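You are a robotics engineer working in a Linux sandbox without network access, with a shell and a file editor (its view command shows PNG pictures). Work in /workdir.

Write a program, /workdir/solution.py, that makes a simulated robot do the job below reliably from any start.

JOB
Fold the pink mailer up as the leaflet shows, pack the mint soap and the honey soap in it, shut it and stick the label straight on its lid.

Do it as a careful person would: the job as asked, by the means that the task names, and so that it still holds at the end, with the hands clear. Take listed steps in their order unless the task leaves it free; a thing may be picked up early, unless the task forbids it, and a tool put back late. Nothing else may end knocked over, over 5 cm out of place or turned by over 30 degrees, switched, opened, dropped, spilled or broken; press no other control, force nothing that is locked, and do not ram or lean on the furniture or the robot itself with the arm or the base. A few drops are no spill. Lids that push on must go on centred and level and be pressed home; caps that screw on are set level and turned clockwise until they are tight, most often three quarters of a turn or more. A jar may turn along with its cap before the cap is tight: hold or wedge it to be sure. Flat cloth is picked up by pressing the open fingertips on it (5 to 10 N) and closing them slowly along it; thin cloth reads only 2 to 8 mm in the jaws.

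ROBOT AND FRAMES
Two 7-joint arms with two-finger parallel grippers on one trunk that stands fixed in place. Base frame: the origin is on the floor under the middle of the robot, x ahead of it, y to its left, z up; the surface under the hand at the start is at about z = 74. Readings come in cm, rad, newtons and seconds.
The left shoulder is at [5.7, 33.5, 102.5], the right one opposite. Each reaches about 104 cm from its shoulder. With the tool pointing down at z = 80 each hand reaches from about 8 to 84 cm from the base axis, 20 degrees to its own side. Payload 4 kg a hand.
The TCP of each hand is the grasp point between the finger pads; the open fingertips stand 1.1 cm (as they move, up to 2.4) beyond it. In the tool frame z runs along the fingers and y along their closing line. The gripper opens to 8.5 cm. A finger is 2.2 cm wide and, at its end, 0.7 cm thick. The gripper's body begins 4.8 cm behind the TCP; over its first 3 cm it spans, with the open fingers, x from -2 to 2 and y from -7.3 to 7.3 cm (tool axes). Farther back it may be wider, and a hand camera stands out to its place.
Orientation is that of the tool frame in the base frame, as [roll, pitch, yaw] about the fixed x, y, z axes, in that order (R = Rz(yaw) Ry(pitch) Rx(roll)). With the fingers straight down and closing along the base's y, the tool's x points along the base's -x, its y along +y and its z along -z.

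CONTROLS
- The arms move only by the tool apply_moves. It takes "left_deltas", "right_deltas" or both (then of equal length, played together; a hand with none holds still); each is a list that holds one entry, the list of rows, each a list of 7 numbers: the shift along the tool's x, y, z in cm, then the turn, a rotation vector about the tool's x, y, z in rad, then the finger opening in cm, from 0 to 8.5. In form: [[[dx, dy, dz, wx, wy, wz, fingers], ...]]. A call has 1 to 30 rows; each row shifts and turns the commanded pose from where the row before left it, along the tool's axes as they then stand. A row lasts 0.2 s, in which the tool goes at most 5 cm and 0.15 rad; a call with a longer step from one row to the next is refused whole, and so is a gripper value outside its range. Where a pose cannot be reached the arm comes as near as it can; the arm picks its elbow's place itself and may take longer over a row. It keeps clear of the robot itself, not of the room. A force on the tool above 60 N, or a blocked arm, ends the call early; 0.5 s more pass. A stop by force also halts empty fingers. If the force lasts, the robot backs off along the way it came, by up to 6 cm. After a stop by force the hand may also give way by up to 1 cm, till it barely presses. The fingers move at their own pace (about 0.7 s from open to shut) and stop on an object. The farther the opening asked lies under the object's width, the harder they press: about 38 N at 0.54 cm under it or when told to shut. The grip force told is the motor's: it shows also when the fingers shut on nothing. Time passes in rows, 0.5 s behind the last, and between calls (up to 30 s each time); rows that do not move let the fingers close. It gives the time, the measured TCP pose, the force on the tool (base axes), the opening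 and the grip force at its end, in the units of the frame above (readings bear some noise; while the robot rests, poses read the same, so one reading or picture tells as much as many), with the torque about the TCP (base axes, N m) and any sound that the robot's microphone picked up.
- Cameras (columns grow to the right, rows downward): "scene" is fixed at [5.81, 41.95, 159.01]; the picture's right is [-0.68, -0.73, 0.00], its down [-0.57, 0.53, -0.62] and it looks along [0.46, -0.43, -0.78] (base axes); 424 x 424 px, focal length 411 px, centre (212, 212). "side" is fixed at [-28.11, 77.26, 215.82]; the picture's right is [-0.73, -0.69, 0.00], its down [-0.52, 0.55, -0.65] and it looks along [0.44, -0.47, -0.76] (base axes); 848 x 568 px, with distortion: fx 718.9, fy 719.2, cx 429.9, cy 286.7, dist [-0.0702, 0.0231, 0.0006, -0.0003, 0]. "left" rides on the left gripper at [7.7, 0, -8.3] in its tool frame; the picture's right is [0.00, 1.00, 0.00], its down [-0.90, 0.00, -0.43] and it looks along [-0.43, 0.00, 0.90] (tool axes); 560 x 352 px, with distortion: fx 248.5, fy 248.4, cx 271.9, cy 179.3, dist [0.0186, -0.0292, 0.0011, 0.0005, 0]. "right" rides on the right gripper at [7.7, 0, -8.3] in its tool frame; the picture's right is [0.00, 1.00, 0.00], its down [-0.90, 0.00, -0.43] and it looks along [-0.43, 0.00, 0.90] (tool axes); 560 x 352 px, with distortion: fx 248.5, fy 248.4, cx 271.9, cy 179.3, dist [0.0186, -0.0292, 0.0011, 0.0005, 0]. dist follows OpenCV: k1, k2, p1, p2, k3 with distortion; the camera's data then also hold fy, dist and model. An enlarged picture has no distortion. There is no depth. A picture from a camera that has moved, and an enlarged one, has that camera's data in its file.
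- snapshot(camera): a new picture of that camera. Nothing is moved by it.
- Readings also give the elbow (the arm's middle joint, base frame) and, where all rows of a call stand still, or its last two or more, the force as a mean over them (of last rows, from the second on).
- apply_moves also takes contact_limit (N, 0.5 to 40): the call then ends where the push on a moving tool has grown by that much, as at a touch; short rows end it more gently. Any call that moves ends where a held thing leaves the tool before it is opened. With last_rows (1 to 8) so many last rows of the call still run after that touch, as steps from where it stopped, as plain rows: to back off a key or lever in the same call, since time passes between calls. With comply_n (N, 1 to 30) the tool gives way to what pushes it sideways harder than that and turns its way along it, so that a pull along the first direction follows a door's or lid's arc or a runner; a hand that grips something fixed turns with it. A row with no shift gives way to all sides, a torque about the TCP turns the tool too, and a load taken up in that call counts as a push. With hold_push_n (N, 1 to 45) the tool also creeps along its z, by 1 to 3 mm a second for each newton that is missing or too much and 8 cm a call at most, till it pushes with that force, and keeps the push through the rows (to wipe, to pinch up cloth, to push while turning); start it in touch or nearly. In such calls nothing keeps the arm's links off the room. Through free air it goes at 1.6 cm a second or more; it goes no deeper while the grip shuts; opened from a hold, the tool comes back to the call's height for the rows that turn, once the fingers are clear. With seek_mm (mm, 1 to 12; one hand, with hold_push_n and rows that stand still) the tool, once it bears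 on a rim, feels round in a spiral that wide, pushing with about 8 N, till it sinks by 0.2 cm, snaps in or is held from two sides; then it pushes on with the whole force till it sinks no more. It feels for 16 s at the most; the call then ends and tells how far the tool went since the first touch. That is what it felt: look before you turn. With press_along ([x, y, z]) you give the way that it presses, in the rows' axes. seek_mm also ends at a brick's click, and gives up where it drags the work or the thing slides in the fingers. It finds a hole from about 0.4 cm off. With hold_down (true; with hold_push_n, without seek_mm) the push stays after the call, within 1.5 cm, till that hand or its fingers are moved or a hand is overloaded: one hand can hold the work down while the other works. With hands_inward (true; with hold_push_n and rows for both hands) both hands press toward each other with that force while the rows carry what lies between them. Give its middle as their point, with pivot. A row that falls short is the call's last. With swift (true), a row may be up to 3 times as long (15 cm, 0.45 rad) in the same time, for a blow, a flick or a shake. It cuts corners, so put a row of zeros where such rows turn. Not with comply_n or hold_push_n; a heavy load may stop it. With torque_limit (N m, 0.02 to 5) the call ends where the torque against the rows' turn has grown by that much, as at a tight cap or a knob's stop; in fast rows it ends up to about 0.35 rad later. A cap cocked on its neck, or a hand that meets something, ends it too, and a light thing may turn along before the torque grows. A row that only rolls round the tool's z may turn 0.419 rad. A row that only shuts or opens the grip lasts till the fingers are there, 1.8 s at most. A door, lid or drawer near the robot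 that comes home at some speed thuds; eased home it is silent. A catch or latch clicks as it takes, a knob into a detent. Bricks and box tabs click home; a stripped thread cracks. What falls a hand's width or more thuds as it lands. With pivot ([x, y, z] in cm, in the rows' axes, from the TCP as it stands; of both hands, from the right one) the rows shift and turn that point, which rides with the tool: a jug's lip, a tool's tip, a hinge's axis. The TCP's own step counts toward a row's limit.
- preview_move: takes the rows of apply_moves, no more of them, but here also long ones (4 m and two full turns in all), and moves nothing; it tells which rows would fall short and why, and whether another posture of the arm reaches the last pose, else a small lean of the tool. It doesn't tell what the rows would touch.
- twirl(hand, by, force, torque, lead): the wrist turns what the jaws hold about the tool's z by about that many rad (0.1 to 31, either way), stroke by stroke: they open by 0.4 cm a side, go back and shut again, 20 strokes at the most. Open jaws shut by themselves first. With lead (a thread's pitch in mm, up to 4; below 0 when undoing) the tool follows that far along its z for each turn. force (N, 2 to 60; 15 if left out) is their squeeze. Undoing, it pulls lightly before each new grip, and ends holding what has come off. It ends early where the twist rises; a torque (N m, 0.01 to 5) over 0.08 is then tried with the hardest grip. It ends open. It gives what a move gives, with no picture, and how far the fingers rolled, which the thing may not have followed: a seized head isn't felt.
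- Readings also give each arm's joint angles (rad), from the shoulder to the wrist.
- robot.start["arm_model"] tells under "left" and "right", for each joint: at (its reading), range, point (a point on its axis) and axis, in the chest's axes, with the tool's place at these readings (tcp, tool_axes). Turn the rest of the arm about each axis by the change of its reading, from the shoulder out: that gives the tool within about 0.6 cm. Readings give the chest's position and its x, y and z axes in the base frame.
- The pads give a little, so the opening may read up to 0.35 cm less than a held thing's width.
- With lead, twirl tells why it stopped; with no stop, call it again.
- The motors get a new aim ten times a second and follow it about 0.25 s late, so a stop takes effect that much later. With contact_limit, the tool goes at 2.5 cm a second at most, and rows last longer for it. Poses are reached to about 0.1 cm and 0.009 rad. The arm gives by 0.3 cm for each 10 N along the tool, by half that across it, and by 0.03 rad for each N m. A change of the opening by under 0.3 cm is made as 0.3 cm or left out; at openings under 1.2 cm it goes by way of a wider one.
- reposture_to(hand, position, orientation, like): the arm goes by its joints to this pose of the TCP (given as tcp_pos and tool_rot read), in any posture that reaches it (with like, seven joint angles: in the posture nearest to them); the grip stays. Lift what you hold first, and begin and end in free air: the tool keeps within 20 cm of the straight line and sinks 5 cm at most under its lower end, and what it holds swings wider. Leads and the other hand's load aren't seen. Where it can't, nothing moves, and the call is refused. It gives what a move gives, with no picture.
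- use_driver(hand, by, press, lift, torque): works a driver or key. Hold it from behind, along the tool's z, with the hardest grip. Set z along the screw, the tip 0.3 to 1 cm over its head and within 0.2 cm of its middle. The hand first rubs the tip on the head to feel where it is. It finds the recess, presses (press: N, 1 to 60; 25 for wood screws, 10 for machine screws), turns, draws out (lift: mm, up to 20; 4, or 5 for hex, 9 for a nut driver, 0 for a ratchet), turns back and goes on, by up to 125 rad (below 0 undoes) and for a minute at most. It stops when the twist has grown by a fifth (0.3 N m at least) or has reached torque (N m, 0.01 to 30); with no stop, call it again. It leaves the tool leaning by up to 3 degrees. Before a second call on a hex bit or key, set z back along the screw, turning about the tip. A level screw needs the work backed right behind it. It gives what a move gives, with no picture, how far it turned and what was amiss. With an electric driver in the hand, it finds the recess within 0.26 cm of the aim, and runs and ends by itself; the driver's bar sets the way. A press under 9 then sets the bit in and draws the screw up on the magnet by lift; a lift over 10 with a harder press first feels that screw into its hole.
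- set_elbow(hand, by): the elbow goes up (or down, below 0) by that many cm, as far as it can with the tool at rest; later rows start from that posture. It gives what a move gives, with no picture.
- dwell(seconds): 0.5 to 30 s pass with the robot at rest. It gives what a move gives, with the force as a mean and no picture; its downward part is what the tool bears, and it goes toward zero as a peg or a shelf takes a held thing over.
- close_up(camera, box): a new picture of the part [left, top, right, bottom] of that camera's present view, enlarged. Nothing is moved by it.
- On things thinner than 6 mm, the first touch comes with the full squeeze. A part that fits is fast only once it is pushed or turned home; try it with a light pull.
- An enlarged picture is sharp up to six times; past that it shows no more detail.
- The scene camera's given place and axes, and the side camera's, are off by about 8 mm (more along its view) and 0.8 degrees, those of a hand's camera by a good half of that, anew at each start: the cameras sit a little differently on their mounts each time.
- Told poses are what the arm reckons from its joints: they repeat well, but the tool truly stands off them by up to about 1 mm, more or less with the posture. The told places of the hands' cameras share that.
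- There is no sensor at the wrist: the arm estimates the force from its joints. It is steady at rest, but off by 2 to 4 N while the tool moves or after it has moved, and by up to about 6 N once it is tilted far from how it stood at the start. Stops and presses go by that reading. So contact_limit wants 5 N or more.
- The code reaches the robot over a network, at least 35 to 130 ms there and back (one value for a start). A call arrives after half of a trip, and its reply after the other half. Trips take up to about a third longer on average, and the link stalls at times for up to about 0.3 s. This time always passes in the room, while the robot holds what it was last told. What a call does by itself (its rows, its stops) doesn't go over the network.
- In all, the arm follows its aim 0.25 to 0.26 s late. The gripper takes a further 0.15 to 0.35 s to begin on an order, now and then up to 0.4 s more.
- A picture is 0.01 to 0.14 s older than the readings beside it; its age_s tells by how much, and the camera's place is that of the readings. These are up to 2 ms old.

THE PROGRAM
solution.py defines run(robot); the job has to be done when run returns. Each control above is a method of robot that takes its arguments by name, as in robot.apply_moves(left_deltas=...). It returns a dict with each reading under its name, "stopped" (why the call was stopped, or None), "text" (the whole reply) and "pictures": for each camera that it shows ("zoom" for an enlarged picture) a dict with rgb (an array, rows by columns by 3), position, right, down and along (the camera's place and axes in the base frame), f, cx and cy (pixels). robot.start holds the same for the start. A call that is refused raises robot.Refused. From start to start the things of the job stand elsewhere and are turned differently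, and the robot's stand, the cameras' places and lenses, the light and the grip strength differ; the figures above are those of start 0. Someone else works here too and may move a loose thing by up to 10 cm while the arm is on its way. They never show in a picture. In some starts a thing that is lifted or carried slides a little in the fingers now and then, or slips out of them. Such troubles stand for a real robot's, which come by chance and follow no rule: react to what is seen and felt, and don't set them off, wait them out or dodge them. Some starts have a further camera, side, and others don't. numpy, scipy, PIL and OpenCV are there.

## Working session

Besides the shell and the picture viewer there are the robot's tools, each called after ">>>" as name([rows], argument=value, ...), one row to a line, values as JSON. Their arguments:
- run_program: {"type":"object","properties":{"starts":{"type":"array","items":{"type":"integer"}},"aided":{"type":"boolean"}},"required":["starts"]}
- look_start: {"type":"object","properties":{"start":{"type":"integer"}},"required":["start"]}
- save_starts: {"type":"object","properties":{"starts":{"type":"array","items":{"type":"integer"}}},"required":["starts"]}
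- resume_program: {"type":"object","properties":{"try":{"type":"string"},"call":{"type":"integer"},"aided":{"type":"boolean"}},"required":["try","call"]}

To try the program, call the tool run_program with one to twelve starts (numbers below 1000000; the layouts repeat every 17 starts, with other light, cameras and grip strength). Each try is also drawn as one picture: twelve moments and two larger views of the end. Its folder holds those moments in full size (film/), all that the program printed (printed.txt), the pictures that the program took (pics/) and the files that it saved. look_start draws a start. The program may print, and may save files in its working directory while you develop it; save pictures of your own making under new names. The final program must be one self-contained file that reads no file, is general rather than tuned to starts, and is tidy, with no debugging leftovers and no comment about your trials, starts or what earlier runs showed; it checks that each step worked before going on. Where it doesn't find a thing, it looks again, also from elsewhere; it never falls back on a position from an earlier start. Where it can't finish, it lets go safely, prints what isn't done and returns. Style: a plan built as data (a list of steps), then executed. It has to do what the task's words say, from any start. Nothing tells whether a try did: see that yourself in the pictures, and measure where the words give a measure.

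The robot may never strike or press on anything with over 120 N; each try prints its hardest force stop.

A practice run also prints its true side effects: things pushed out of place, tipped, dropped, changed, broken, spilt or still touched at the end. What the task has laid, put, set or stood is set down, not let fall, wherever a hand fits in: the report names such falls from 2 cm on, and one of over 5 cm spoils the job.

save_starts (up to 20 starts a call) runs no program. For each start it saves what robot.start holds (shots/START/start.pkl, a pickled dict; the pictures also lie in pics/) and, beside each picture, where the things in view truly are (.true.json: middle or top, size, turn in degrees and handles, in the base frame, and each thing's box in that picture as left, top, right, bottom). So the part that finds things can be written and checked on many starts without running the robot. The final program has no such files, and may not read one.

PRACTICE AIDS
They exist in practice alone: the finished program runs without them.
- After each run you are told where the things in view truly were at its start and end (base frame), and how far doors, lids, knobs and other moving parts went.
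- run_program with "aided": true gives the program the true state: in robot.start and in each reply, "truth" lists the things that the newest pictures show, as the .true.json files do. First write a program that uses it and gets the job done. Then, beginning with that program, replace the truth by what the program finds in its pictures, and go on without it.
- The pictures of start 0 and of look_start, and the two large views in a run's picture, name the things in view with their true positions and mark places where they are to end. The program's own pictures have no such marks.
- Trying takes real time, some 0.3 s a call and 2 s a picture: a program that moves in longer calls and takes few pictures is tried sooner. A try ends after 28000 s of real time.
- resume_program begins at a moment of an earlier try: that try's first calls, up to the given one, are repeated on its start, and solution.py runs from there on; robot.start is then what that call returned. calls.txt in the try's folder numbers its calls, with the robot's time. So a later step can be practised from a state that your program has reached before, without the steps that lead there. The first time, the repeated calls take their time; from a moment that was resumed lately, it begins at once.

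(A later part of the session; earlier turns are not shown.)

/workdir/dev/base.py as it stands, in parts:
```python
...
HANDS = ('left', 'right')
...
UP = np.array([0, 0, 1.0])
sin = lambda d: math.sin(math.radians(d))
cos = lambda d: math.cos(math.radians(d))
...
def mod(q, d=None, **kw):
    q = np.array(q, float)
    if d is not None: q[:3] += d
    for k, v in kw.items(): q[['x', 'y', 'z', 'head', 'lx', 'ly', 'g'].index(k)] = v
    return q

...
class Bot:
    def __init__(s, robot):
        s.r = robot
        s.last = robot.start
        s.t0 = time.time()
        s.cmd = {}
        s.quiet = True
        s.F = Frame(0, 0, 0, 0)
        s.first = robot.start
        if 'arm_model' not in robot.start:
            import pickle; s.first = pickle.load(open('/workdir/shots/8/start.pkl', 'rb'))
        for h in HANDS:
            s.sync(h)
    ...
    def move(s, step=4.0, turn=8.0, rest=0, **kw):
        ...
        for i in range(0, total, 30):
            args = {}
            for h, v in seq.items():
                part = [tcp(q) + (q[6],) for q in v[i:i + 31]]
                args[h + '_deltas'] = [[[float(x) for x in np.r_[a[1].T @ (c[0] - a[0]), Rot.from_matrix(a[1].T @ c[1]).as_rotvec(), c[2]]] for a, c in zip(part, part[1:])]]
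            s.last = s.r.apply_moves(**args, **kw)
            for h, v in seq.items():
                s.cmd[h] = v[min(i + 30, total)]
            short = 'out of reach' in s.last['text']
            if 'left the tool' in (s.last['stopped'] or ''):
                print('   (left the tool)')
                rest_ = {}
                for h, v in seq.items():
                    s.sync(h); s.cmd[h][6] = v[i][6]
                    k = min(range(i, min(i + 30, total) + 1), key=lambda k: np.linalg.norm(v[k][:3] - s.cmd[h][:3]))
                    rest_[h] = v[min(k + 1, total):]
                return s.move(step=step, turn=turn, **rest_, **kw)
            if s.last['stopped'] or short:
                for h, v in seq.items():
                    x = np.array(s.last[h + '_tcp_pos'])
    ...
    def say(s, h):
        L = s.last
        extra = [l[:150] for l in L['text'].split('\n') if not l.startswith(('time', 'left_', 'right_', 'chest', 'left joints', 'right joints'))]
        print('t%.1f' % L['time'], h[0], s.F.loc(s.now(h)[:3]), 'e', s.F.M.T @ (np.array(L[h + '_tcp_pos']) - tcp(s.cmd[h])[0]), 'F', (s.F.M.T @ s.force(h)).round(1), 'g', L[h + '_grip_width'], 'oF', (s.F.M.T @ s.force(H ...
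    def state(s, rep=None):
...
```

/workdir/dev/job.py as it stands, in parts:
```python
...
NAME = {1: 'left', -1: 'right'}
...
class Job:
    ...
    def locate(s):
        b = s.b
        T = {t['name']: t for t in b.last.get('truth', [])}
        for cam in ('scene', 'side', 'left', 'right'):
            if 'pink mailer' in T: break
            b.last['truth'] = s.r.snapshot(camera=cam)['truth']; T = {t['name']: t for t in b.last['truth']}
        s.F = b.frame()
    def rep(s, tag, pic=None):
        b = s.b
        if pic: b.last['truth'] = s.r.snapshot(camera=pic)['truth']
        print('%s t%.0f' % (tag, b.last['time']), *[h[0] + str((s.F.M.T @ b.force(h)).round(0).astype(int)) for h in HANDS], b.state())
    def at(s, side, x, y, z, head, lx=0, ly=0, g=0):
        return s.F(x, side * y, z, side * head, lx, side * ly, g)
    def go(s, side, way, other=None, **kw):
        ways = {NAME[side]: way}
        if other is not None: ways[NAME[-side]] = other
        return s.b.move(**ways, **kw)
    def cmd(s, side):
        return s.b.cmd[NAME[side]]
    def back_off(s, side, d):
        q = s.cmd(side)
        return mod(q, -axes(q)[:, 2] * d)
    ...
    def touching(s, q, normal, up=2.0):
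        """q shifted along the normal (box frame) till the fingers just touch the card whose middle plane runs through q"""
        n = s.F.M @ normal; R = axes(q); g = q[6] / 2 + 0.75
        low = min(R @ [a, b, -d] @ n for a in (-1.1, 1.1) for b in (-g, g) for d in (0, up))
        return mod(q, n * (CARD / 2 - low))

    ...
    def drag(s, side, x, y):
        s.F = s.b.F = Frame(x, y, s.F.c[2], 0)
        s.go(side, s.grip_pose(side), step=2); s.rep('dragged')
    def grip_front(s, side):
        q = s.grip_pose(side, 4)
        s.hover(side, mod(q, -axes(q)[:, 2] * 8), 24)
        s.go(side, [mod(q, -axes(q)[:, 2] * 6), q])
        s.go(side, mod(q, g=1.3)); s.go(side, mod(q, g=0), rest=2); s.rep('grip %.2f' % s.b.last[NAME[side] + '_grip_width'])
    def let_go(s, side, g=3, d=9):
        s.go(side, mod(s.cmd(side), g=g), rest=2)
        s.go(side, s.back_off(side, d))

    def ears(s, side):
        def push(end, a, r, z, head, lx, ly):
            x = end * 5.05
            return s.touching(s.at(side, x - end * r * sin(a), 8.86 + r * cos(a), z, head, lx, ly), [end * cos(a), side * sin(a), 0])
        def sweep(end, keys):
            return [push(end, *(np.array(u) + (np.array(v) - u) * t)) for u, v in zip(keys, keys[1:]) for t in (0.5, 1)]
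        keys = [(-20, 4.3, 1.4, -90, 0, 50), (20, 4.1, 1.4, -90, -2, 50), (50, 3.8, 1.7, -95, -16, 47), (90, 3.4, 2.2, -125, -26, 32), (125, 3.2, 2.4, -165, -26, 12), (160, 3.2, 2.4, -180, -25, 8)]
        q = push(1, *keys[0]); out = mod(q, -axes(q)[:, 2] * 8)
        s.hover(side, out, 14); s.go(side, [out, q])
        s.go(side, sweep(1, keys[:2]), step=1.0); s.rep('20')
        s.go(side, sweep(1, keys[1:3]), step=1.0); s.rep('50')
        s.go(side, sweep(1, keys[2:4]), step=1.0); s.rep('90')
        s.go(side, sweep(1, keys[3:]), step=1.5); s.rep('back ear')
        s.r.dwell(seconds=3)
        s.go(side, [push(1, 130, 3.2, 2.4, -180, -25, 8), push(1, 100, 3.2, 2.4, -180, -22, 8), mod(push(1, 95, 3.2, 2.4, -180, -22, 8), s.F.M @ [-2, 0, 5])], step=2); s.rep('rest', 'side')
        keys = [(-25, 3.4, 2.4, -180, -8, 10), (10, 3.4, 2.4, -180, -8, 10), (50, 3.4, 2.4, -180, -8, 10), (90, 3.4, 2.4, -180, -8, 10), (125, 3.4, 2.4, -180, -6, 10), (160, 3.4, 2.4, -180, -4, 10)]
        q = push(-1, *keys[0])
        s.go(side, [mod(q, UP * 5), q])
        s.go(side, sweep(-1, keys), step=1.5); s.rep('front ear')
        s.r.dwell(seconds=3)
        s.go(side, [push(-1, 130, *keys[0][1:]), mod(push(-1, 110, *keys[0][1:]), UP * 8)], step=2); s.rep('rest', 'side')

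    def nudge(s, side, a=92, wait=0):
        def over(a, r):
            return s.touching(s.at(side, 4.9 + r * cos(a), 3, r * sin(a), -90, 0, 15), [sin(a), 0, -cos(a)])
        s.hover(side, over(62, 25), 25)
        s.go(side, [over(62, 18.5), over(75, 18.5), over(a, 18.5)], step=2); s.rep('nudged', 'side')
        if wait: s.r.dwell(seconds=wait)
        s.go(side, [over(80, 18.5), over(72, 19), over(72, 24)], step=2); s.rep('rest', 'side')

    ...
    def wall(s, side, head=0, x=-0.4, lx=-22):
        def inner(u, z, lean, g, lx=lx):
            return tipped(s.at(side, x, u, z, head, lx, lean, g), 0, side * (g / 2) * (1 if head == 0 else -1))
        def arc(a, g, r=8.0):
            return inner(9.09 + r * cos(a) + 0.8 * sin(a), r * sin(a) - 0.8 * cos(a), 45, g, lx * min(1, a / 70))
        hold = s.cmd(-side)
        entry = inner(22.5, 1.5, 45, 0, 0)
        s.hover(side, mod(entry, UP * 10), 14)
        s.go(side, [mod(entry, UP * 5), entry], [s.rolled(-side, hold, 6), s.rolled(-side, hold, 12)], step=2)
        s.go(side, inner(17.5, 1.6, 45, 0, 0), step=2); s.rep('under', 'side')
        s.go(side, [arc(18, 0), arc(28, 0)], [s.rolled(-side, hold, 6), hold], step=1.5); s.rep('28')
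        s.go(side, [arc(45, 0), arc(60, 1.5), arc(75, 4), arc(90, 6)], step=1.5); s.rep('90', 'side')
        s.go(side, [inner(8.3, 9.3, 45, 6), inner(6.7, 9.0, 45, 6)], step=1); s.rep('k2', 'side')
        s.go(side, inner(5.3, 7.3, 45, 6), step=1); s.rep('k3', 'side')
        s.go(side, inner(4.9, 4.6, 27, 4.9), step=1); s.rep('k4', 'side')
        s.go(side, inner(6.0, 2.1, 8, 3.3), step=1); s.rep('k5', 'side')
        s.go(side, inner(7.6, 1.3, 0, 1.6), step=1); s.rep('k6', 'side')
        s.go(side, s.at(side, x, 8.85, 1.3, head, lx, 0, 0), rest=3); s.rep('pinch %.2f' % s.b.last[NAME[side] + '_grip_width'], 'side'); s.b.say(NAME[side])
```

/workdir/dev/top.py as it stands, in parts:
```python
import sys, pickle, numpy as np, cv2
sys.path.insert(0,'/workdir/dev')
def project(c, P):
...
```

```bash
cd /workdir && cat > dev/side.py <<'E'
import cv2,glob,sys,numpy as np
d=sorted(glob.glob('/workdir/runs/*'))[-1] if len(sys.argv)<3 else sys.argv[2]
pat=sys.argv[1] if len(sys.argv)>1 else 'side'
fs=sorted(f for f in glob.glob(d+'/pics/*_%s.png'%pat) if '000_' not in f)[-9:]
ims=[cv2.resize(cv2.imread(f)[150:400,230:540] if pat=='side' else cv2.imread(f),(400,320 if pat=='side' else 250),interpolation=cv2.INTER_AREA) for f in fs]
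for f,i in zip(fs,ims): cv2.putText(i,f.split('/')[-1][:3],(3,14),0,0.5,(0,255,255),1)
while len(ims)%3: ims.append(ims[0]*0)
cv2.imwrite('/workdir/pics/m.png',np.vstack([np.hstack(ims[i:i+3]) for i in range(0,len(ims),3)]))
E
python3 dev/side.py; tail -22 runs/026_start1/calls.txt | tr '\n' ';'
```

```text
112 297.9 s apply_moves;113 299.9 s apply_moves;114 301.1 s apply_moves;115 301.1 s snapshot;116 302.1 s apply_moves;117 303.7 s apply_moves;118 303.8 s snapshot;119 305.3 s apply_moves;120 305.4 s snapshot;121 306.6 s apply_moves;122 306.6 s snapshot;123 307.8 s apply_moves;124 307.9 s snapshot;125 309.0 s apply_moves;126 309.1 s snapshot;127 310.4 s apply_moves;128 310.4 s snapshot;129 311.8 s apply_moves;130 311.9 s snapshot;131 313.6 s apply_moves;132 314.9 s apply_moves;133 315.1 s snapshot;
```

View /workdir/pics/m.png

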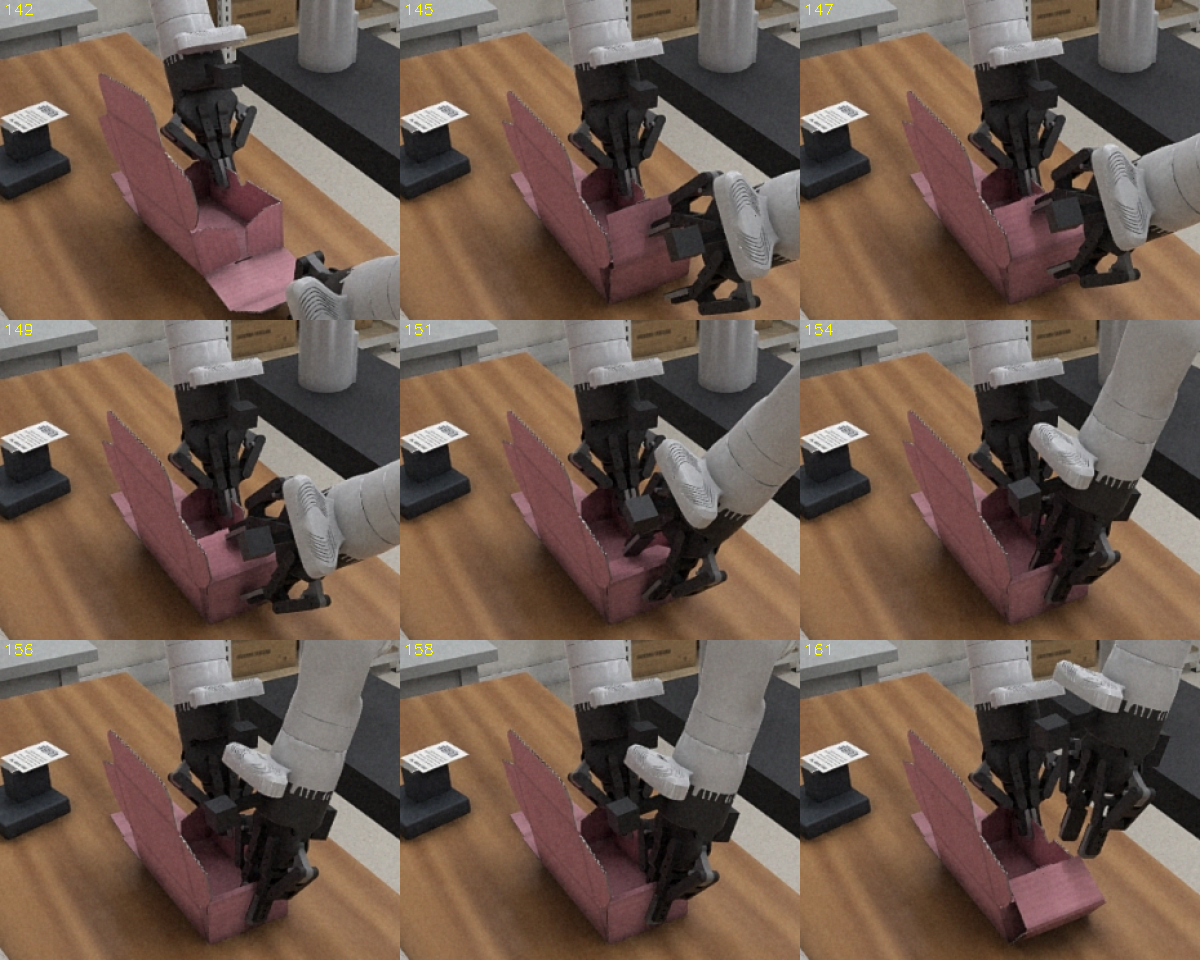

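```bash
cd /workdir && cat > solution.py <<'E'
import sys; sys.path.insert(0,'/workdir/dev')
from job import *
def run(robot):
    j = s = Job(robot); b = j.b
    j.locate(); b.cmd['right'][6]=0
    q = s.at(1, -0.4, 8.8, 2.4, 0, -22, 0, 1.6)
    s.go(1, q); s.go(1, mod(q, g=0), rest=3); b.say('left')
    for z in (2.0, 1.6, 1.2, 0.8):
        s.go(1, mod(q, g=0, z=74+z), step=0.3); b.say('left')
    j.let_go(1); j.rep('end', 'side')
E
sed -i "s/^        s.first = robot.start$/        s.first = robot.start\n        if 'time' not in s.last: s.last = robot.dwell(seconds=0.5)/" dev/base.py
```

```text
(no output)
```

>>> resume_program(try="026_start1", call=127, aided=true)

```text
start 1: the program ran to its end; ended at 321 s after 9 calls; force stops 0; side effects: so mailer front is still touched; picture: runs/027_start1/film.png
truly, at the start (base frame, cm): pink mailer middle [44.2, 3.5, 74.1], turned -73.0 degrees; mint soap middle [58.9, 30.0, 75.0], turned 132.0 degrees; pink mailer inside top [44.6, 3.6, 74.2], turned -73.0 degrees; honey soap middle [47.2, 33.5, 75.0], turned 43.0 degrees; label middle [59.0, -26.0, 81.5], turned -76.0 degrees; pink mailer right wall top middle [48.6, -10.8, 74.1], turned to -0.0 degrees (shut 90.0, open 0.0); pink mailer right inner wall middle [49.5, -13.6, 74.1], turned to -0.0 degrees (shut 90.0, open 0.0); pink mailer right back ear middle [54.6, -4.7, 74.1], turned to 0.0 degrees (shut 90.0, open 0.0); pink mailer right outer wall middle [47.7, -7.9, 74.1], turned to -0.0 degrees (shut 90.0, open 0.0); pink mailer right lid wing middle [62.0, -1.8, 74.1], turned to 0.0 degrees (shut 90.0, open 0.0); pink mailer right front ear middle [40.3, -9.2, 74.1], turned to -0.0 degrees (shut 90.0, open 0.0); label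 stand middle [62.3, -25.1, 77.7], turned -76.0 degrees; pink mailer left lid wing middle [55.8, 17.9, 74.1], turned to 0.0 degrees (shut 90.0, open 0.0); pink mailer left back ear middle [48.1, 16.2, 74.1], turned to 0.0 degrees (shut 90.0, open 0.0); pink mailer left inner wall middle [38.9, 20.6, 74.1], turned to -0.0 degrees (shut 90.0, open 0.0); pink mailer back wall middle [51.6, 5.8, 74.1], turned to -0.0 degrees (shut 90.0, open 0.0)
truly, at the end (base frame, cm): pink mailer middle [48.0, 3.0, 74.1], turned -90.0 degrees; mint soap middle [58.9, 30.0, 75.0], turned 132.0 degrees; pink mailer inside top [48.4, 3.0, 74.2], turned -90.0 degrees; honey soap middle [47.2, 33.5, 75.0], turned 43.0 degrees; label middle [59.0, -26.0, 81.5], turned -76.0 degrees; pink mailer right front ear middle [45.0, -5.7, 76.9], turned to 93.2 degrees (shut 90.0, open 0.0); pink mailer front wall middle [42.9, 3.0, 76.9], turned to 86.0 degrees (shut 90.0, open 0.0); pink mailer left inner wall middle [48.0, 13.1, 80.1], turned to 68.2 degrees (shut 90.0, open 0.0); pink mailer left front ear middle [45.1, 11.9, 76.9], turned to 89.1 degrees (shut 90.0, open 0.0); pink mailer left wall top middle [48.0, 15.6, 78.7], turned to 35.5 degrees (shut 90.0, open 0.0); pink mailer right back ear middle [51.2, -6.3, 77.0], turned to 80.0 degrees (shut 90.0, open 0.0); pink mailer right outer wall middle [47.9, -8.9, 74.1], turned to 0.7 degrees (shut 90.0, open 0.0); pink mailer left outer wall middle [48.0, 13.8, 76.3], turned to 51.3 degrees (shut 90.0, open 0.0); pink mailer left lid wing middle [54.6, 13.3, 84.5], turned to 0.1 degrees (shut 90.0, open 0.0); pink mailer left back ear middle [51.3, 12.0, 77.0], turned to 83.4 degrees (shut 90.0, open 0.0); pink mailer back wall middle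 [53.3, 2.9, 76.9], turned to 80.8 degrees (shut 90.0, open 0.0)
truly, parts that move: pink mailer right wall top turns from 90 (shut) to 0 (open) degrees: -0 at the start, -0 to 0.2 on the way, 0.2 at the end; pink mailer right inner wall turns from 90 (shut) to 0 (open) degrees: -0 at the start, -0 to -0 on the way, -0 at the end; pink mailer right back ear turns from 90 (shut) to 0 (open) degrees: 0 at the start, 0 to 80.1 on the way, 80 at the end; pink mailer right outer wall turns from 90 (shut) to 0 (open) degrees: -0 at the start, -0 to 12.1 on the way, 0.7 at the end; pink mailer right lid wing turns from 90 (shut) to 0 (open) degrees: 0 at the start, 0 to 0.1 on the way, 0.1 at the end; pink mailer right front ear turns from 90 (shut) to 0 (open) degrees: -0 at the start, -0 to 93.4 on the way, 93.2 at the end; pink mailer left lid wing turns from 90 (shut) to 0 (open) degrees: 0 at the start, 0 to 0.1 on the way, 0.1 at the end; pink mailer left back ear turns from 90 (shut) to 0 (open) degrees: 0 at the start, 0 to 90.1 on the way, 83.4 at the end
t313.2 l [-0.35  8.8   2.44] e [ 0.04 -0.    0.06] F [-0.6  2.1  0.9] g 0.64 oF [1. 1. 2.] | bw 81 fw 86 lbe 90 lfe 90 liw 116 low 90 lwt 64 rbe 80 rfe 93 row 1 box [0.  0.  0.1] 0/0
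t314.2 l [-0.32  8.79  2.44] e [ 0.07 -0.    0.46] F [-0.6  1.4  7.3] g 0.64 oF [ 1. -2.  2.] | bw 81 fw 86 lbe 90 lfe 90 liw 116 low 90 lwt 64 rbe 80 rfe 93 row 1 box [ 0.  -0.1  0.1] 0/0
t315.1 l [-0.3   8.79  2.44] e [ 0.08 -0.01  0.86] F [-3.5  3.4 16.6] g 0.64 oF [ 2. -2. -0.] | bw 81 fw 86 lbe 90 lfe 90 liw 116 low 90 lwt 64 rbe 80 rfe 93 row 1 box [ 0.  -0.1  0.1] 0/0
t316.1 l [-0.3   8.78  2.44] e [ 0.08 -0.02  1.25] F [-5.4  4.4 24.6] g 0.64 oF [ 2. -2.  2.] | bw 81 fw 86 lbe 90 lfe 90 liw 117 low 90 lwt 63 rbe 80 rfe 93 row 1 box [ 0.  -0.1  0.1] 0/0
t317.0 l [-0.29  8.78  2.42] e [ 0.08 -0.02  1.63] F [-7.3  6.  33.7] g 0.64 oF [ 2. -2.  0.] | bw 81 fw 86 lbe 90 lfe 90 liw 116 low 90 lwt 64 rbe 80 rfe 93 row 1 box [ 0.  -0.1  0.1] 0/0
end t321 l[ 0 -1  0] r[2 1 2] | bw 81 fw 86 lbe 83 lfe 89 liw 68 low 51 lwt 36 rbe 80 rfe 93 row 1 box [0.  0.1 0.1] 0/0
```

```bash
cd /workdir
cat > solution.py <<'E'
import sys; sys.path.insert(0,'/workdir/dev')
from job import *
def run(robot):
    j = s = Job(robot); b = j.b
    j.locate()
    def over(a, r, y, lean):
        return s.touching(s.at(-1, 4.9 + r * cos(a), y, r * sin(a), -90, 0, lean), [sin(a), 0, -cos(a)])
    s.go(-1, [over(138, 4.8, 0, 10)], step=1.5); s.rep('138')
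    for a in (146, 152, 158):
        s.go(-1, [over(a, 4.8, 0, 10)], step=0.5); s.rep(str(a))
    s.r.dwell(seconds=10)
    s.go(-1, [over(137, 4.6, 0, 10), over(132, 12, 0, 10), over(120, 17, 0, 10), over(100, 19, 0, 10), over(80, 19, 0, 10), over(80, 23, 0, 10)], step=2); s.rep('rest', 'side')
    s.go(1, mod(s.cmd(1), UP * 2.5)); s.go(1, s.back_off(1, 10)); s.rep('free')
    j.locate()
    j.grip_front(-1)
    j.drag(-1, 48, 3)
    j.ears(1)
    j.let_go(-1); j.go(-1, j.at(-1, -4, 22, 15, -90, 0, 30))
    j.locate()
    j.grip_front(1)
    j.ears(-1)
    j.let_go(1); j.go(1, j.at(1, -4, 22, 20, -90, 0, 30))
    j.locate()
    j.grip_front(-1)
    j.nudge(1, 92)
    j.wall(1)
    j.let_go(1); j.rep('end', 'side')
E
python3 - <<'E'
s=open('/workdir/dev/job.py').read()
s=s.replace("(50, 3.8, 1.7, -95, -16, 47), (90, 3.4, 2.2, -125, -26, 32), (125, 3.2, 2.4, -165, -26, 12), (160, 3.2, 2.4, -180, -25, 8)]","(50, 3.8, 1.6, -95, -16, 47), (90, 3.5, 1.6, -125, -26, 32), (125, 3.5, 1.3, -165, -27, 12), (160, 3.5, 1.2, -180, -27, 8)]")
s=s.replace("""        s.go(side, sweep(1, keys[:2]), step=1.0); s.rep('20')
        s.go(side, sweep(1, keys[1:3]), step=1.0); s.rep('50')
        s.go(side, sweep(1, keys[2:4]), step=1.0); s.rep('90')
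""","""        s.go(side, sweep(1, keys[:4]), step=1.0); s.rep('90')
""")
s=s.replace("[push(1, 130, 3.2, 2.4, -180, -25, 8), push(1, 100, 3.2, 2.4, -180, -22, 8), mod(push(1, 95, 3.2, 2.4, -180, -22, 8), s.F.M @ [-2, 0, 5])]","[push(1, 130, 3.5, 1.3, -180, -27, 8), push(1, 100, 3.5, 2.0, -180, -27, 8), mod(push(1, 95, 3.5, 2.4, -180, -25, 8), s.F.M @ [-2, 0, 5])]")
s=s.replace("s.go(side, inner(17.5, 1.6, 45, 0, 0), step=2); s.rep('under', 'side')","s.go(side, inner(18.6, 1.5, 45, 0, 0), step=2); s.rep('under')")
s=s.replace("s.rep('k2', 'side')","s.rep('k2')").replace("s.rep('k3', 'side')","s.rep('k3')").replace("s.rep('k4', 'side')","s.rep('k4')").replace("s.rep('k5', 'side')","s.rep('k5')").replace("s.rep('k6', 'side')","s.rep('k6')").replace("s.rep('90', 'side')","s.rep('90')")
open('/workdir/dev/job.py','w').write(s)
E
```

```text
(no output)
```

>>> resume_program(try="024_start1", call=53, aided=true)

```text
start 1: the program ran to its end; ended at 317 s after 72 calls; force stops 0; side effects: so mailer front is still touched; picture: runs/028_start1/film.png
truly, at the start (base frame, cm): pink mailer middle [44.2, 3.5, 74.1], turned -73.0 degrees; mint soap middle [58.9, 30.0, 75.0], turned 132.0 degrees; pink mailer inside top [44.6, 3.6, 74.2], turned -73.0 degrees; honey soap middle [47.2, 33.5, 75.0], turned 43.0 degrees; label middle [59.0, -26.0, 81.5], turned -76.0 degrees; pink mailer right wall top middle [48.6, -10.8, 74.1], turned to -0.0 degrees (shut 90.0, open 0.0); pink mailer right inner wall middle [49.5, -13.6, 74.1], turned to -0.0 degrees (shut 90.0, open 0.0); pink mailer right back ear middle [54.6, -4.7, 74.1], turned to 0.0 degrees (shut 90.0, open 0.0); pink mailer right outer wall middle [47.7, -7.9, 74.1], turned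 to -0.0 degrees (shut 90.0, open 0.0); pink mailer right lid wing middle [62.0, -1.8, 74.1], turned to 0.0 degrees (shut 90.0, open 0.0); pink mailer right front ear middle [40.3, -9.2, 74.1], turned to -0.0 degrees (shut 90.0, open 0.0); label stand middle [62.3, -25.1, 77.7], turned -76.0 degrees; pink mailer left lid wing middle [55.8, 17.9, 74.1], turned to 0.0 degrees (shut 90.0, open 0.0); pink mailer left back ear middle [48.1, 16.2, 74.1], turned to 0.0 degrees (shut 90.0, open 0.0); pink mailer left inner wall middle [38.9, 20.6, 74.1], turned to -0.0 degrees (shut 90.0, open 0.0); pink mailer back wall middle [51.6, 5.8, 74.1], turned to -0.0 degrees (shut 90.0, open 0.0)
truly, at the end (base frame, cm): pink mailer middle [47.9, 3.1, 74.1], turned -90.0 degrees; mint soap middle [58.9, 30.0, 75.0], turned 132.0 degrees; pink mailer inside top [48.3, 3.1, 74.2], turned -90.0 degrees; honey soap middle [46.9, 28.0, 75.0], turned 44.0 degrees; label middle [59.0, -25.9, 81.5], turned -76.0 degrees; pink mailer right front ear middle [45.0, -5.6, 76.9], turned to 93.0 degrees (shut 90.0, open 0.0); pink mailer front wall middle [42.8, 3.1, 76.9], turned to 85.9 degrees (shut 90.0, open 0.0); pink mailer left wall top middle [47.8, 12.0, 79.7], turned to 81.9 degrees (shut 90.0, open 0.0); pink mailer left front ear middle [44.8, 12.0, 76.9], turned to 89.4 degrees (shut 90.0, open 0.0); pink mailer left inner wall middle [47.8, 11.7, 77.0], turned to 97.3 degrees (shut 90.0, open 0.0); pink mailer left outer wall middle [47.8, 12.2, 76.9], turned to 89.5 degrees (shut 90.0, open 0.0); pink mailer right back ear middle [50.7, -5.9, 76.7], turned to 84.6 degrees (shut 90.0, open 0.0); pink mailer left lid wing middle [52.5, 13.5, 84.6], turned to -0.4 degrees (shut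 90.0, open 0.0); pink mailer right outer wall middle [48.0, -8.8, 74.1], turned to 0.7 degrees (shut 90.0, open 0.0); pink mailer back wall middle [52.8, 3.2, 76.9], turned to 90.4 degrees (shut 90.0, open 0.0); pink mailer right wall top middle [48.0, -11.8, 74.2], turned to 0.2 degrees (shut 90.0, open 0.0)
truly, parts that move: pink mailer right wall top turns from 90 (shut) to 0 (open) degrees: -0 at the start, -0 to 0.2 on the way, 0.2 at the end; pink mailer right inner wall turns from 90 (shut) to 0 (open) degrees: -0 at the start, -0 to -0 on the way, -0 at the end; pink mailer right back ear turns from 90 (shut) to 0 (open) degrees: 0 at the start, -27.5 to 149.6 on the way, 84.6 at the end; pink mailer right outer wall turns from 90 (shut) to 0 (open) degrees: -0 at the start, -0 to 11.8 on the way, 0.7 at the end; pink mailer right lid wing turns from 90 (shut) to 0 (open) degrees: 0 at the start, 0 to 0.1 on the way, 0.1 at the end; pink mailer right front ear turns from 90 (shut) to 0 (open) degrees: -0 at the start, -0.9 to 162.3 on the way, 93 at the end; pink mailer left lid wing turns from 90 (shut) to 0 (open) degrees: 0 at the start, -0.4 to 0.1 on the way, -0.4 at the end; pink mailer left back ear turns from 90 (shut) to 0 (open) degrees: 0 at the start, -27.5 to 155.5 on the way, 89.4 at the end
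1 0] | bw 84 fw 86 lbe 89 lfe 158 lwt 1 rfe -1 box [-0.2  0.   0.1] 0/0
rest t235 l[ 0 -1 -2] r[ 1  2 -1] | bw 84 fw 86 lbe 89 lfe 90 rbe -12 rfe -1 box [-0.1 -0.1  0.1] 0/0
grip 0.20 t248 l[ 1 -2  1] r[ 0  0 -1] | bw 84 fw 86 lbe 89 lfe 90 lwt 1 rfe -1 box [0.1 0.1 0.1] 2/0
90 t256 l[ 0 -1  1] r[ 3 -1  0] | bw 92 fw 86 lbe 89 lfe 90 rbe 88 rfe -1 box [0.1 0.1 0.1] 2/0
back ear t259 l[ 0 -1 -1] r[ 1  2 -1] | bw 84 fw 86 lbe 89 lfe 90 rbe 150 rfe -1 box [0.1 0.1 0.1] 2/0
rest t264 l[ 0 -1  0] r[ 3  1 -2] | bw 80 fw 86 lbe 89 lfe 90 lwt 1 rbe 85 rfe -1 box [0.1 0.1 0.1] 2/0
front ear t269 l[ 0 -1  0] r[ 0 -1  0] | bw 80 fw 86 lbe 89 lfe 90 lwt 1 rbe 85 rfe 162 box [0.  0.1 0.1] 1/0
rest t274 l[ 1 -1  0] r[ 0  3 -1] | bw 80 fw 86 lbe 89 lfe 90 lwt 1 rbe 85 rfe 93 box [0.1 0.1 0.1] 1/0
grip 0.20 t288 l[ 1 -1  0] r[ 2 -1 -2] | bw 80 fw 86 lbe 88 lfe 90 rbe 85 rfe 93 box [-0.1 -0.1  0.1] -1/0
nudged t293 l[ 2 -1 -1] r[1 1 5] | bw 92 fw 86 lfe 90 l 2 rbe 85 rfe 93 tf 1 box [-0.1 -0.1  0.1] -1/0
rest t295 l[-1 -1  0] r[1 0 4] | bw 92 fw 86 lfe 89 l 2 rbe 85 rfe 93 tf 1 box [-0.1 -0.1  0.1] -1/0
under t302 l[ 0  4 11] r[2 0 3] | bw 91 fw 86 lwt 1 l 1 rbe 85 rfe 93 row 12 box [-0.1 -0.3  1.9] -1/12
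28 t304 l[2 0 0] r[ 1 -3  2] | bw 91 fw 86 lbe 88 lfe 89 liw 20 low 20 lwt 19 rbe 85 rfe 93 row 1 box [-0.2  0.   0.1] 0/0
90 t305 l[1 0 0] r[1 1 2] | bw 90 fw 86 lbe 89 lfe 89 liw 8 low 88 lwt 9 rbe 85 rfe 93 row 1 box [-0.1  0.   0.1] -1/0
k2 t307 l[1 1 1] r[ 2 -1  1] | bw 90 fw 86 lbe 90 lfe 90 liw 20 low 90 lwt 42 rbe 85 rfe 93 row 1 box [-0.1 -0.1  0.1] -1/0
k3 t308 l[1 0 2] r[3 2 3] | bw 90 fw 86 lbe 90 lfe 90 liw 18 low 90 lwt 77 rbe 85 rfe 93 row 1 box [-0.1  0.   0.1] -1/0
k4 t309 l[1 0 2] r[2 1 3] | bw 90 fw 86 lbe 90 lfe 90 liw 22 low 90 lwt 103 rbe 85 rfe 93 row 1 box [-0.2  0.   0.1] 0/0
k5 t311 l[0 2 4] r[1 3 4] | bw 90 fw 86 lbe 90 lfe 90 liw 48 low 90 lwt 103 rbe 85 rfe 93 row 1 box [-0.2  0.   0.1] 0/0
k6 t312 l[ 0  1 12] r[1 3 3] | bw 90 fw 86 lbe 90 lfe 90 liw 81 low 90 lwt 86 rbe 85 rfe 93 row 1 box [-0.2  0.   0.1] 0/0
pinch 0.64 t313 l[-1  2 15] r[1 2 3] | bw 90 fw 86 lbe 90 lfe 90 liw 106 low 90 lwt 75 rbe 85 rfe 93 row 1 box [-0.2  0.   0.1] 0/0
t313.2 l [-0.26  8.87  0.55] e [ 0.12 -0.01 -0.73] F [-1.4  1.9 14.6] g 0.64 oF [1. 2. 3.] | bw 90 fw 86 lbe 90 lfe 90 liw 106 low 90 lwt 75 rbe 85 rfe 93 row 1 box [-0.2  0.   0.1] 0/0
end t317 l[1 0 0] r[3 2 5] | bw 90 fw 86 lbe 89 lfe 89 liw 97 low 90 lwt 82 rbe 85 rfe 93 row 1 box [-0.1  0.   0.1] -1/0
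```

```bash
cd /workdir && head -16 runs/028_start1/printed.txt | cut -c1-200; python3 - <<'E'
import cv2,glob,numpy as np
fs=sorted(glob.glob('runs/028_start1/film/*.png'))
ims=[cv2.imread(f) for f in fs]; print(ims[0].shape)
ims=[cv2.resize(i,(300,300)) for i in ims]
for f,i in zip(fs,ims): cv2.putText(i,f.split('/')[-1][:-4],(3,14),0,0.5,(0,255,255),1)
cv2.imwrite('pics/m.png',np.vstack([np.hstack(ims[i:i+4]) for i in range(0,12,4)]))
E
```

```text
138 t183 l[ 0  1 33] r[2 1 2] | bw 137 fw 84 lfe -1 lwt 1 l 2 box [0.  0.  0.1] 0/0
146 t184 l[ 0  1 33] r[5 2 3] | bw 142 fw 84 lbe -4 lfe -1 lwt 1 l 2 rbe -2 box [0.  0.  0.1] 0/0
152 t185 l[ 0  1 33] r[ 6 -1  6] | bw 146 fw 84 lbe -8 lfe -1 lwt 1 l 2 rbe -7 box [0.  0.  0.1] 0/0
158 t186 l[ 0  1 33] r[ 5 -1  8] | bw 149 fw 84 lbe -14 lfe -1 lwt 1 l 2 rbe -14 box [0.  0.  0.1] 0/0
rest t201 l[ 0  1 33] r[3 1 0] | bw 92 fw 80 lbe -12 lfe -1 lwt 1 l 2 tf 1 box [0.  0.  0.1] 0/0
free t203 l[ 0 -3  0] r[2 1 0] | bw 92 fw 80 lbe -12 lfe -1 lwt 1 l 2 tf 1 box [0.  0.  0.1] 0/0
grip 0.20 t210 l[ 1 -2  0] r[ 2  0 -2] | bw 90 fw 86 lwt 1 l 1 rbe -12 rfe -1 box [-0.1  0.   0.1] -1/0
dragged t211 l[ 1 -2  0] r[0 0 2] | bw 90 fw 86 lfe -1 l 1 rbe -12 rfe -1 box [-0.1  0.   0.1] 0/0
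90 t217 l[4 3 7] r[-5 -5  3] | bw 90 fw 87 lbe 79 lfe -1 lwt 1 rfe -1 box [-0.7 -0.1  0.1] 1/0
back ear t220 l[-6  9 19] r[ 0 -4  2] | bw 86 fw 86 lbe 155 lfe -1 lwt 1 l 1 rfe -1 box [-0.2 -0.4  0.1] -1/0
rest t225 l[ 0 -2 -1] r[ 2 -1  1] | bw 84 fw 86 lbe 89 lfe -1 lwt 1 rfe -1 box [-0.1  0.   0.1] 0/0
front ear t230 l[1 0 0] r[2 1 0] | bw 84 fw 86 lbe 89 lfe 158 lwt 1 rfe -1 box [-0.2  0.   0.1] 0/0
rest t235 l[ 0 -1 -2] r[ 1  2 -1] | bw 84 fw 86 lbe 89 lfe 90 rbe -12 rfe -1 box [-0.1 -0.1  0.1] 0/0
grip 0.20 t248 l[ 1 -2  1] r[ 0  0 -1] | bw 84 fw 86 lbe 89 lfe 90 lwt 1 rfe -1 box [0.1 0.1 0.1] 2/0
90 t256 l[ 0 -1  1] r[ 3 -1  0] | bw 92 fw 86 lbe 89 lfe 90 rbe 88 rfe -1 box [0.1 0.1 0.1] 2/0
back ear t259 l[ 0 -1 -1] r[ 1  2 -1] | bw 84 fw 86 lbe 89 lfe 90 rbe 150 rfe -1 box [0.1 0.1 0.1] 2/0
(400, 640, 3)
```

View /workdir/pics/m.png

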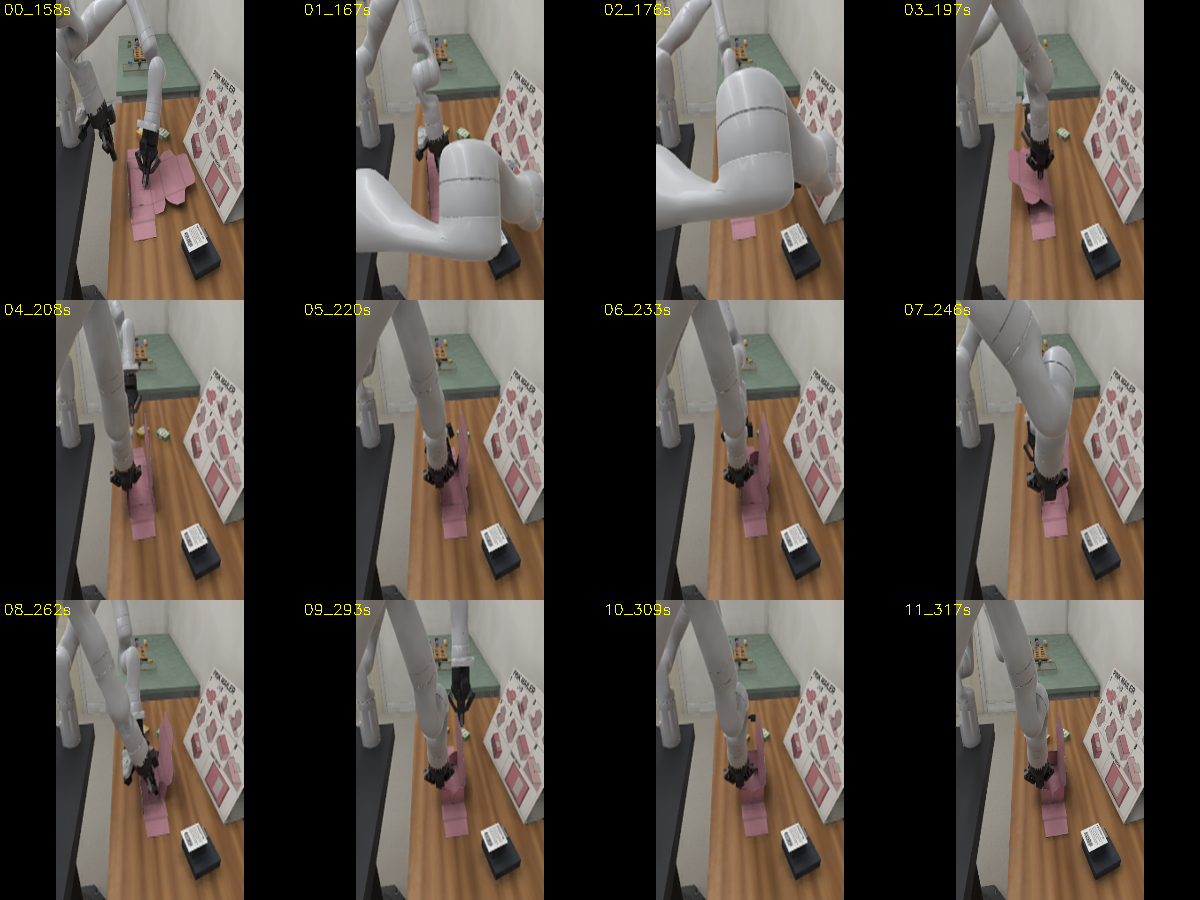

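```bash
cd /workdir
grep -n "29[0-9]\.\|28[0-9]\." runs/028_start1/calls.txt | tr '\n' ';'; python3 - <<'E'
s=open('/workdir/dev/job.py').read()
s=s.replace("""for h in HANDS], b.state())""","""for h in HANDS], b.state(), *b.sounds); b.sounds = []""")
s=s.replace("""        s.go(side, s.at(side, x, 8.85, 1.3, head, lx, 0, 0), rest=3); s.rep('pinch %.2f' % s.b.last[NAME[side] + '_grip_width'], 'side'); s.b.say(NAME[side])
""","""        for g in (1.25, 0.9):
            s.go(side, s.at(side, x, 8.85, 1.3, head, lx, 0, g), rest=3); s.rep('pinch %.2f' % s.b.last[NAME[side] + '_grip_width'])
""")
open('/workdir/dev/job.py','w').write(s)
s=open('/workdir/dev/base.py').read()
s=s.replace("        s.quiet = True\n","        s.quiet = True; s.sounds = []\n")
s=s.replace("""            short = 'out of reach' in s.last['text']
""","""            short = 'out of reach' in s.last['text']
            s.sounds += [l[:200] for l in s.last['text'].split('\\n') if 'sound' in l or 'click' in l or 'heard' in l]
""")
open('/workdir/dev/base.py','w').write(s)
E
cat > solution.py <<'E'
import sys; sys.path.insert(0,'/workdir/dev')
from job import *
def run(robot):
    j = s = Job(robot); b = j.b
    j.locate(); b.cmd['right'][6] = 0
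    j.wall(1)
    print([k for k in b.last if k not in ('pictures','truth')])
    j.let_go(1); j.rep('end', 'side')
    j.let_go(-1); j.go(-1, j.at(-1, -4, 22, 15, -90, 0, 30))
    j.locate()
    j.grip_front(1)
    j.wall(-1)
    j.let_go(-1); j.rep('end', 'side')
    j.let_go(1); j.go(1, j.at(1, -4, 22, 15, -90, 0, 30)); j.rep('end', 'side')
E
```

```text
102:102 283.0 s apply_moves;103:103 284.8 s apply_moves;104:104 286.0 s apply_moves;105:105 287.6 s apply_moves;106:106 290.2 s apply_moves;107:107 293.1 s apply_moves;108:108 293.2 s snapshot;109:109 295.3 s apply_moves;110:110 295.4 s snapshot;111:111 298.7 s apply_moves;
```

>>> resume_program(try="028_start1", call=109, aided=true)

```text
start 1: the program crashed; ended at 366 s after 42 calls; force stops 0; side effects: none; picture: runs/029_start1/film.png
truly, at the start (base frame, cm): pink mailer middle [44.2, 3.5, 74.1], turned -73.0 degrees; mint soap middle [58.9, 30.0, 75.0], turned 132.0 degrees; pink mailer inside top [44.6, 3.6, 74.2], turned -73.0 degrees; honey soap middle [47.2, 33.5, 75.0], turned 43.0 degrees; label middle [59.0, -26.0, 81.5], turned -76.0 degrees; pink mailer right wall top middle [48.6, -10.8, 74.1], turned to -0.0 degrees (shut 90.0, open 0.0); pink mailer right inner wall middle [49.5, -13.6, 74.1], turned to -0.0 degrees (shut 90.0, open 0.0); pink mailer right back ear middle [54.6, -4.7, 74.1], turned to 0.0 degrees (shut 90.0, open 0.0); pink mailer right outer wall middle [47.7, -7.9, 74.1], turned to -0.0 degrees (shut 90.0, open 0.0); pink mailer right lid wing middle [62.0, -1.8, 74.1], turned to 0.0 degrees (shut 90.0, open 0.0); pink mailer right front ear middle [40.3, -9.2, 74.1], turned to -0.0 degrees (shut 90.0, open 0.0); label stand middle [62.3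, -25.1, 77.7], turned -76.0 degrees; pink mailer left lid wing middle [55.8, 17.9, 74.1], turned to 0.0 degrees (shut 90.0, open 0.0); pink mailer left back ear middle [48.1, 16.2, 74.1], turned to 0.0 degrees (shut 90.0, open 0.0); pink mailer left inner wall middle [38.9, 20.6, 74.1], turned to -0.0 degrees (shut 90.0, open 0.0); pink mailer back wall middle [51.6, 5.8, 74.1], turned to -0.0 degrees (shut 90.0, open 0.0)
truly, at the end (base frame, cm): pink mailer middle [48.4, 3.2, 74.1], turned -87.0 degrees; mint soap middle [58.9, 30.0, 75.0], turned 132.0 degrees; pink mailer inside top [48.8, 3.2, 74.2], turned -87.0 degrees; honey soap middle [47.2, 33.5, 75.0], turned 43.0 degrees; label middle [59.0, -25.9, 81.5], turned -76.0 degrees; pink mailer right wall top middle [48.8, -5.7, 79.8], turned to 74.2 degrees (shut 90.0, open 0.0); pink mailer right front ear middle [45.8, -5.8, 76.9], turned to 89.4 degrees (shut 90.0, open 0.0); pink mailer right inner wall middle [48.8, -5.3, 77.1], turned to 102.2 degrees (shut 90.0, open 0.0); pink mailer right outer wall middle [48.8, -5.9, 76.9], turned to 89.5 degrees (shut 90.0, open 0.0); pink mailer right lid wing middle [53.7, -6.9, 84.6], turned to 0.1 degrees (shut 90.0, open 0.0); pink mailer left lid wing middle [52.8, 13.7, 84.6], turned to -0.4 degrees (shut 90.0, open 0.0); pink mailer right back ear middle [51.6, -5.6, 76.7], turned to 89.4 degrees (shut 90.0, open 0.0); pink mailer front wall middle [43.2, 2.9, 76.9], turned to 84.6 degrees (shut 90.0, open 0.0); pink mailer left wall top middle [48.0, 12.0, 79.7], turned to 81.6 degrees (shut 90.0, open 0.0); pink mailer lid middle [53.3, 3.4, 84.5], turned to 1.1 degrees (shut 90.0, open 0.0); pink mailer left front ear middle [45.0, 11.9, 76.9],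 turned to 89.4 degrees (shut 90.0, open 0.0)
truly, parts that move: pink mailer right wall top turns from 90 (shut) to 0 (open) degrees: -0 at the start, -0 to 100.9 on the way, 74.2 at the end; pink mailer right inner wall turns from 90 (shut) to 0 (open) degrees: -0 at the start, -0 to 102.3 on the way, 102.2 at the end; pink mailer right back ear turns from 90 (shut) to 0 (open) degrees: 0 at the start, -27.5 to 149.6 on the way, 89.4 at the end; pink mailer right outer wall turns from 90 (shut) to 0 (open) degrees: -0 at the start, -0 to 90.5 on the way, 89.5 at the end; pink mailer right lid wing turns from 90 (shut) to 0 (open) degrees: 0 at the start, 0 to 0.1 on the way, 0.1 at the end; pink mailer right front ear turns from 90 (shut) to 0 (open) degrees: -0 at the start, -0.9 to 162.3 on the way, 89.4 at the end; pink mailer left lid wing turns from 90 (shut) to 0 (open) degrees: 0 at the start, -0.4 to 0.1 on the way, -0.4 at the end; pink mailer left back ear turns from 90 (shut) to 0 (open) degrees: 0 at the start, -27.5 to 155.5 on the way, 89.4 at the end
t351 l[0 2 5] r[1 0 2] | fw 86 lfe 89 liw 98 low 90 lwt 82 rbe 90 rfe 93 riw 13 row 90 rwt 58 box [0.5 0.2 0.1] 3/0
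k4 t352 l[-1  2  6] r[ 1  1 -2] | fw 86 lfe 89 liw 98 low 90 lwt 82 rbe 90 rfe 92 riw 11 row 90 rwt 98 box [0.5 0.2 0.1] 3/0
k5 t354 l[0 1 4] r[2 0 2] | fw 86 lbe 89 lfe 89 liw 98 low 90 lwt 82 rbe 90 rfe 92 riw 44 row 90 rwt 101 box [0.5 0.2 0.1] 3/0
k6 t355 l[0 0 5] r[2 0 3] | fw 86 lbe 89 lfe 89 liw 98 low 90 lwt 82 rbe 90 rfe 90 riw 76 row 90 rwt 90 box [0.5 0.2 0.1] 3/0
pinch 1.23 t356 l[ 0 -1  5] r[1 3 3] | fw 86 lbe 89 lfe 89 liw 98 low 90 lwt 82 rbe 89 rfe 90 riw 94 row 89 rwt 79 box [0.5 0.2 0.1] 3/0
pinch 0.95 t358 l[ 0 -1  5] r[1 2 2] | fw 86 lbe 89 lfe 89 liw 98 low 90 lwt 82 rbe 89 rfe 90 riw 102 row 90 rwt 75 box [0.5 0.2 0.1] 3/0
end t360 l[ 0 -1  5] r[3 1 0] | fw 86 lbe 89 lfe 89 liw 98 low 90 lwt 82 rfe 89 riw 102 row 90 rwt 74 box [0.5 0.2 0.1] 3/0
t365.7 l [-5.16 14.36 13.28] e [-0.29 -0.16  0.66] F [-0.6 -2.4  0. ] g 0.81 oF [2. 0. 1.] left hand out of reach, approached as far as the arm can: row 3 (row 3: joint 6, 7 at its end (1 is at the shoulder); short by 3.8 cm and 0.035 rad) | fw 85 lfe 89 lwt 82 l 1 rbe 89 rfe 89 riw 102 row 90 rwt 74 box [0.5 0.2 0.1] 3/0
Traceback (most recent call last):
  File "solution.py", line 14, in run
    j.let_go(1); j.go(1, j.at(1, -4, 22, 15, -90, 0, 30)); j.rep('end', 'side')
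                 ~~~~^^^^^^^^^^^^^^^^^^^^^^^^^^^^^^^^^^^^
  File "/workdir/dev/job.py", line 32, in go
    return s.b.move(**ways, **kw)
           ~~~~~~~~^^^^^^^^^^^^^^
  File "/workdir/dev/base.py", line 167, in move
    raise RuntimeError(s.last['text'][-600:] if short else s.last['stopped'])
RuntimeError: out of reach, approached as far as the arm can: row 3 (row 3: joint 6, 7 at its end (1 is at the shoulder); short by 3.8 cm and 0.035 rad)
right_tcp_pos: [43.15, -5.84, 85.81]
right_tool_rot: [-3.133, -0.375, -0.002]
right_wrist_force: [2.0, 0.4, 1.0]
right_moment: [0.2, 0.22, -0.14]
right_grip_width: 3.05
right_gripper_force: 0.1
right_joint angles: [0.951, 0.466, 0.197, 2.056, -2.684, -0.389, 1.951]
right_elbow: [17.5, -17.8, 140.0]
left joints allow a turn about the tool's z of: [0.0, -6.283]
chest position: [-0.0, 0.0, 102.49]
chest axes: [[1.0, 0.0, 0.0], [0.0, 1.0, 0.0], [0.0, 0.0, 1.0]]
```

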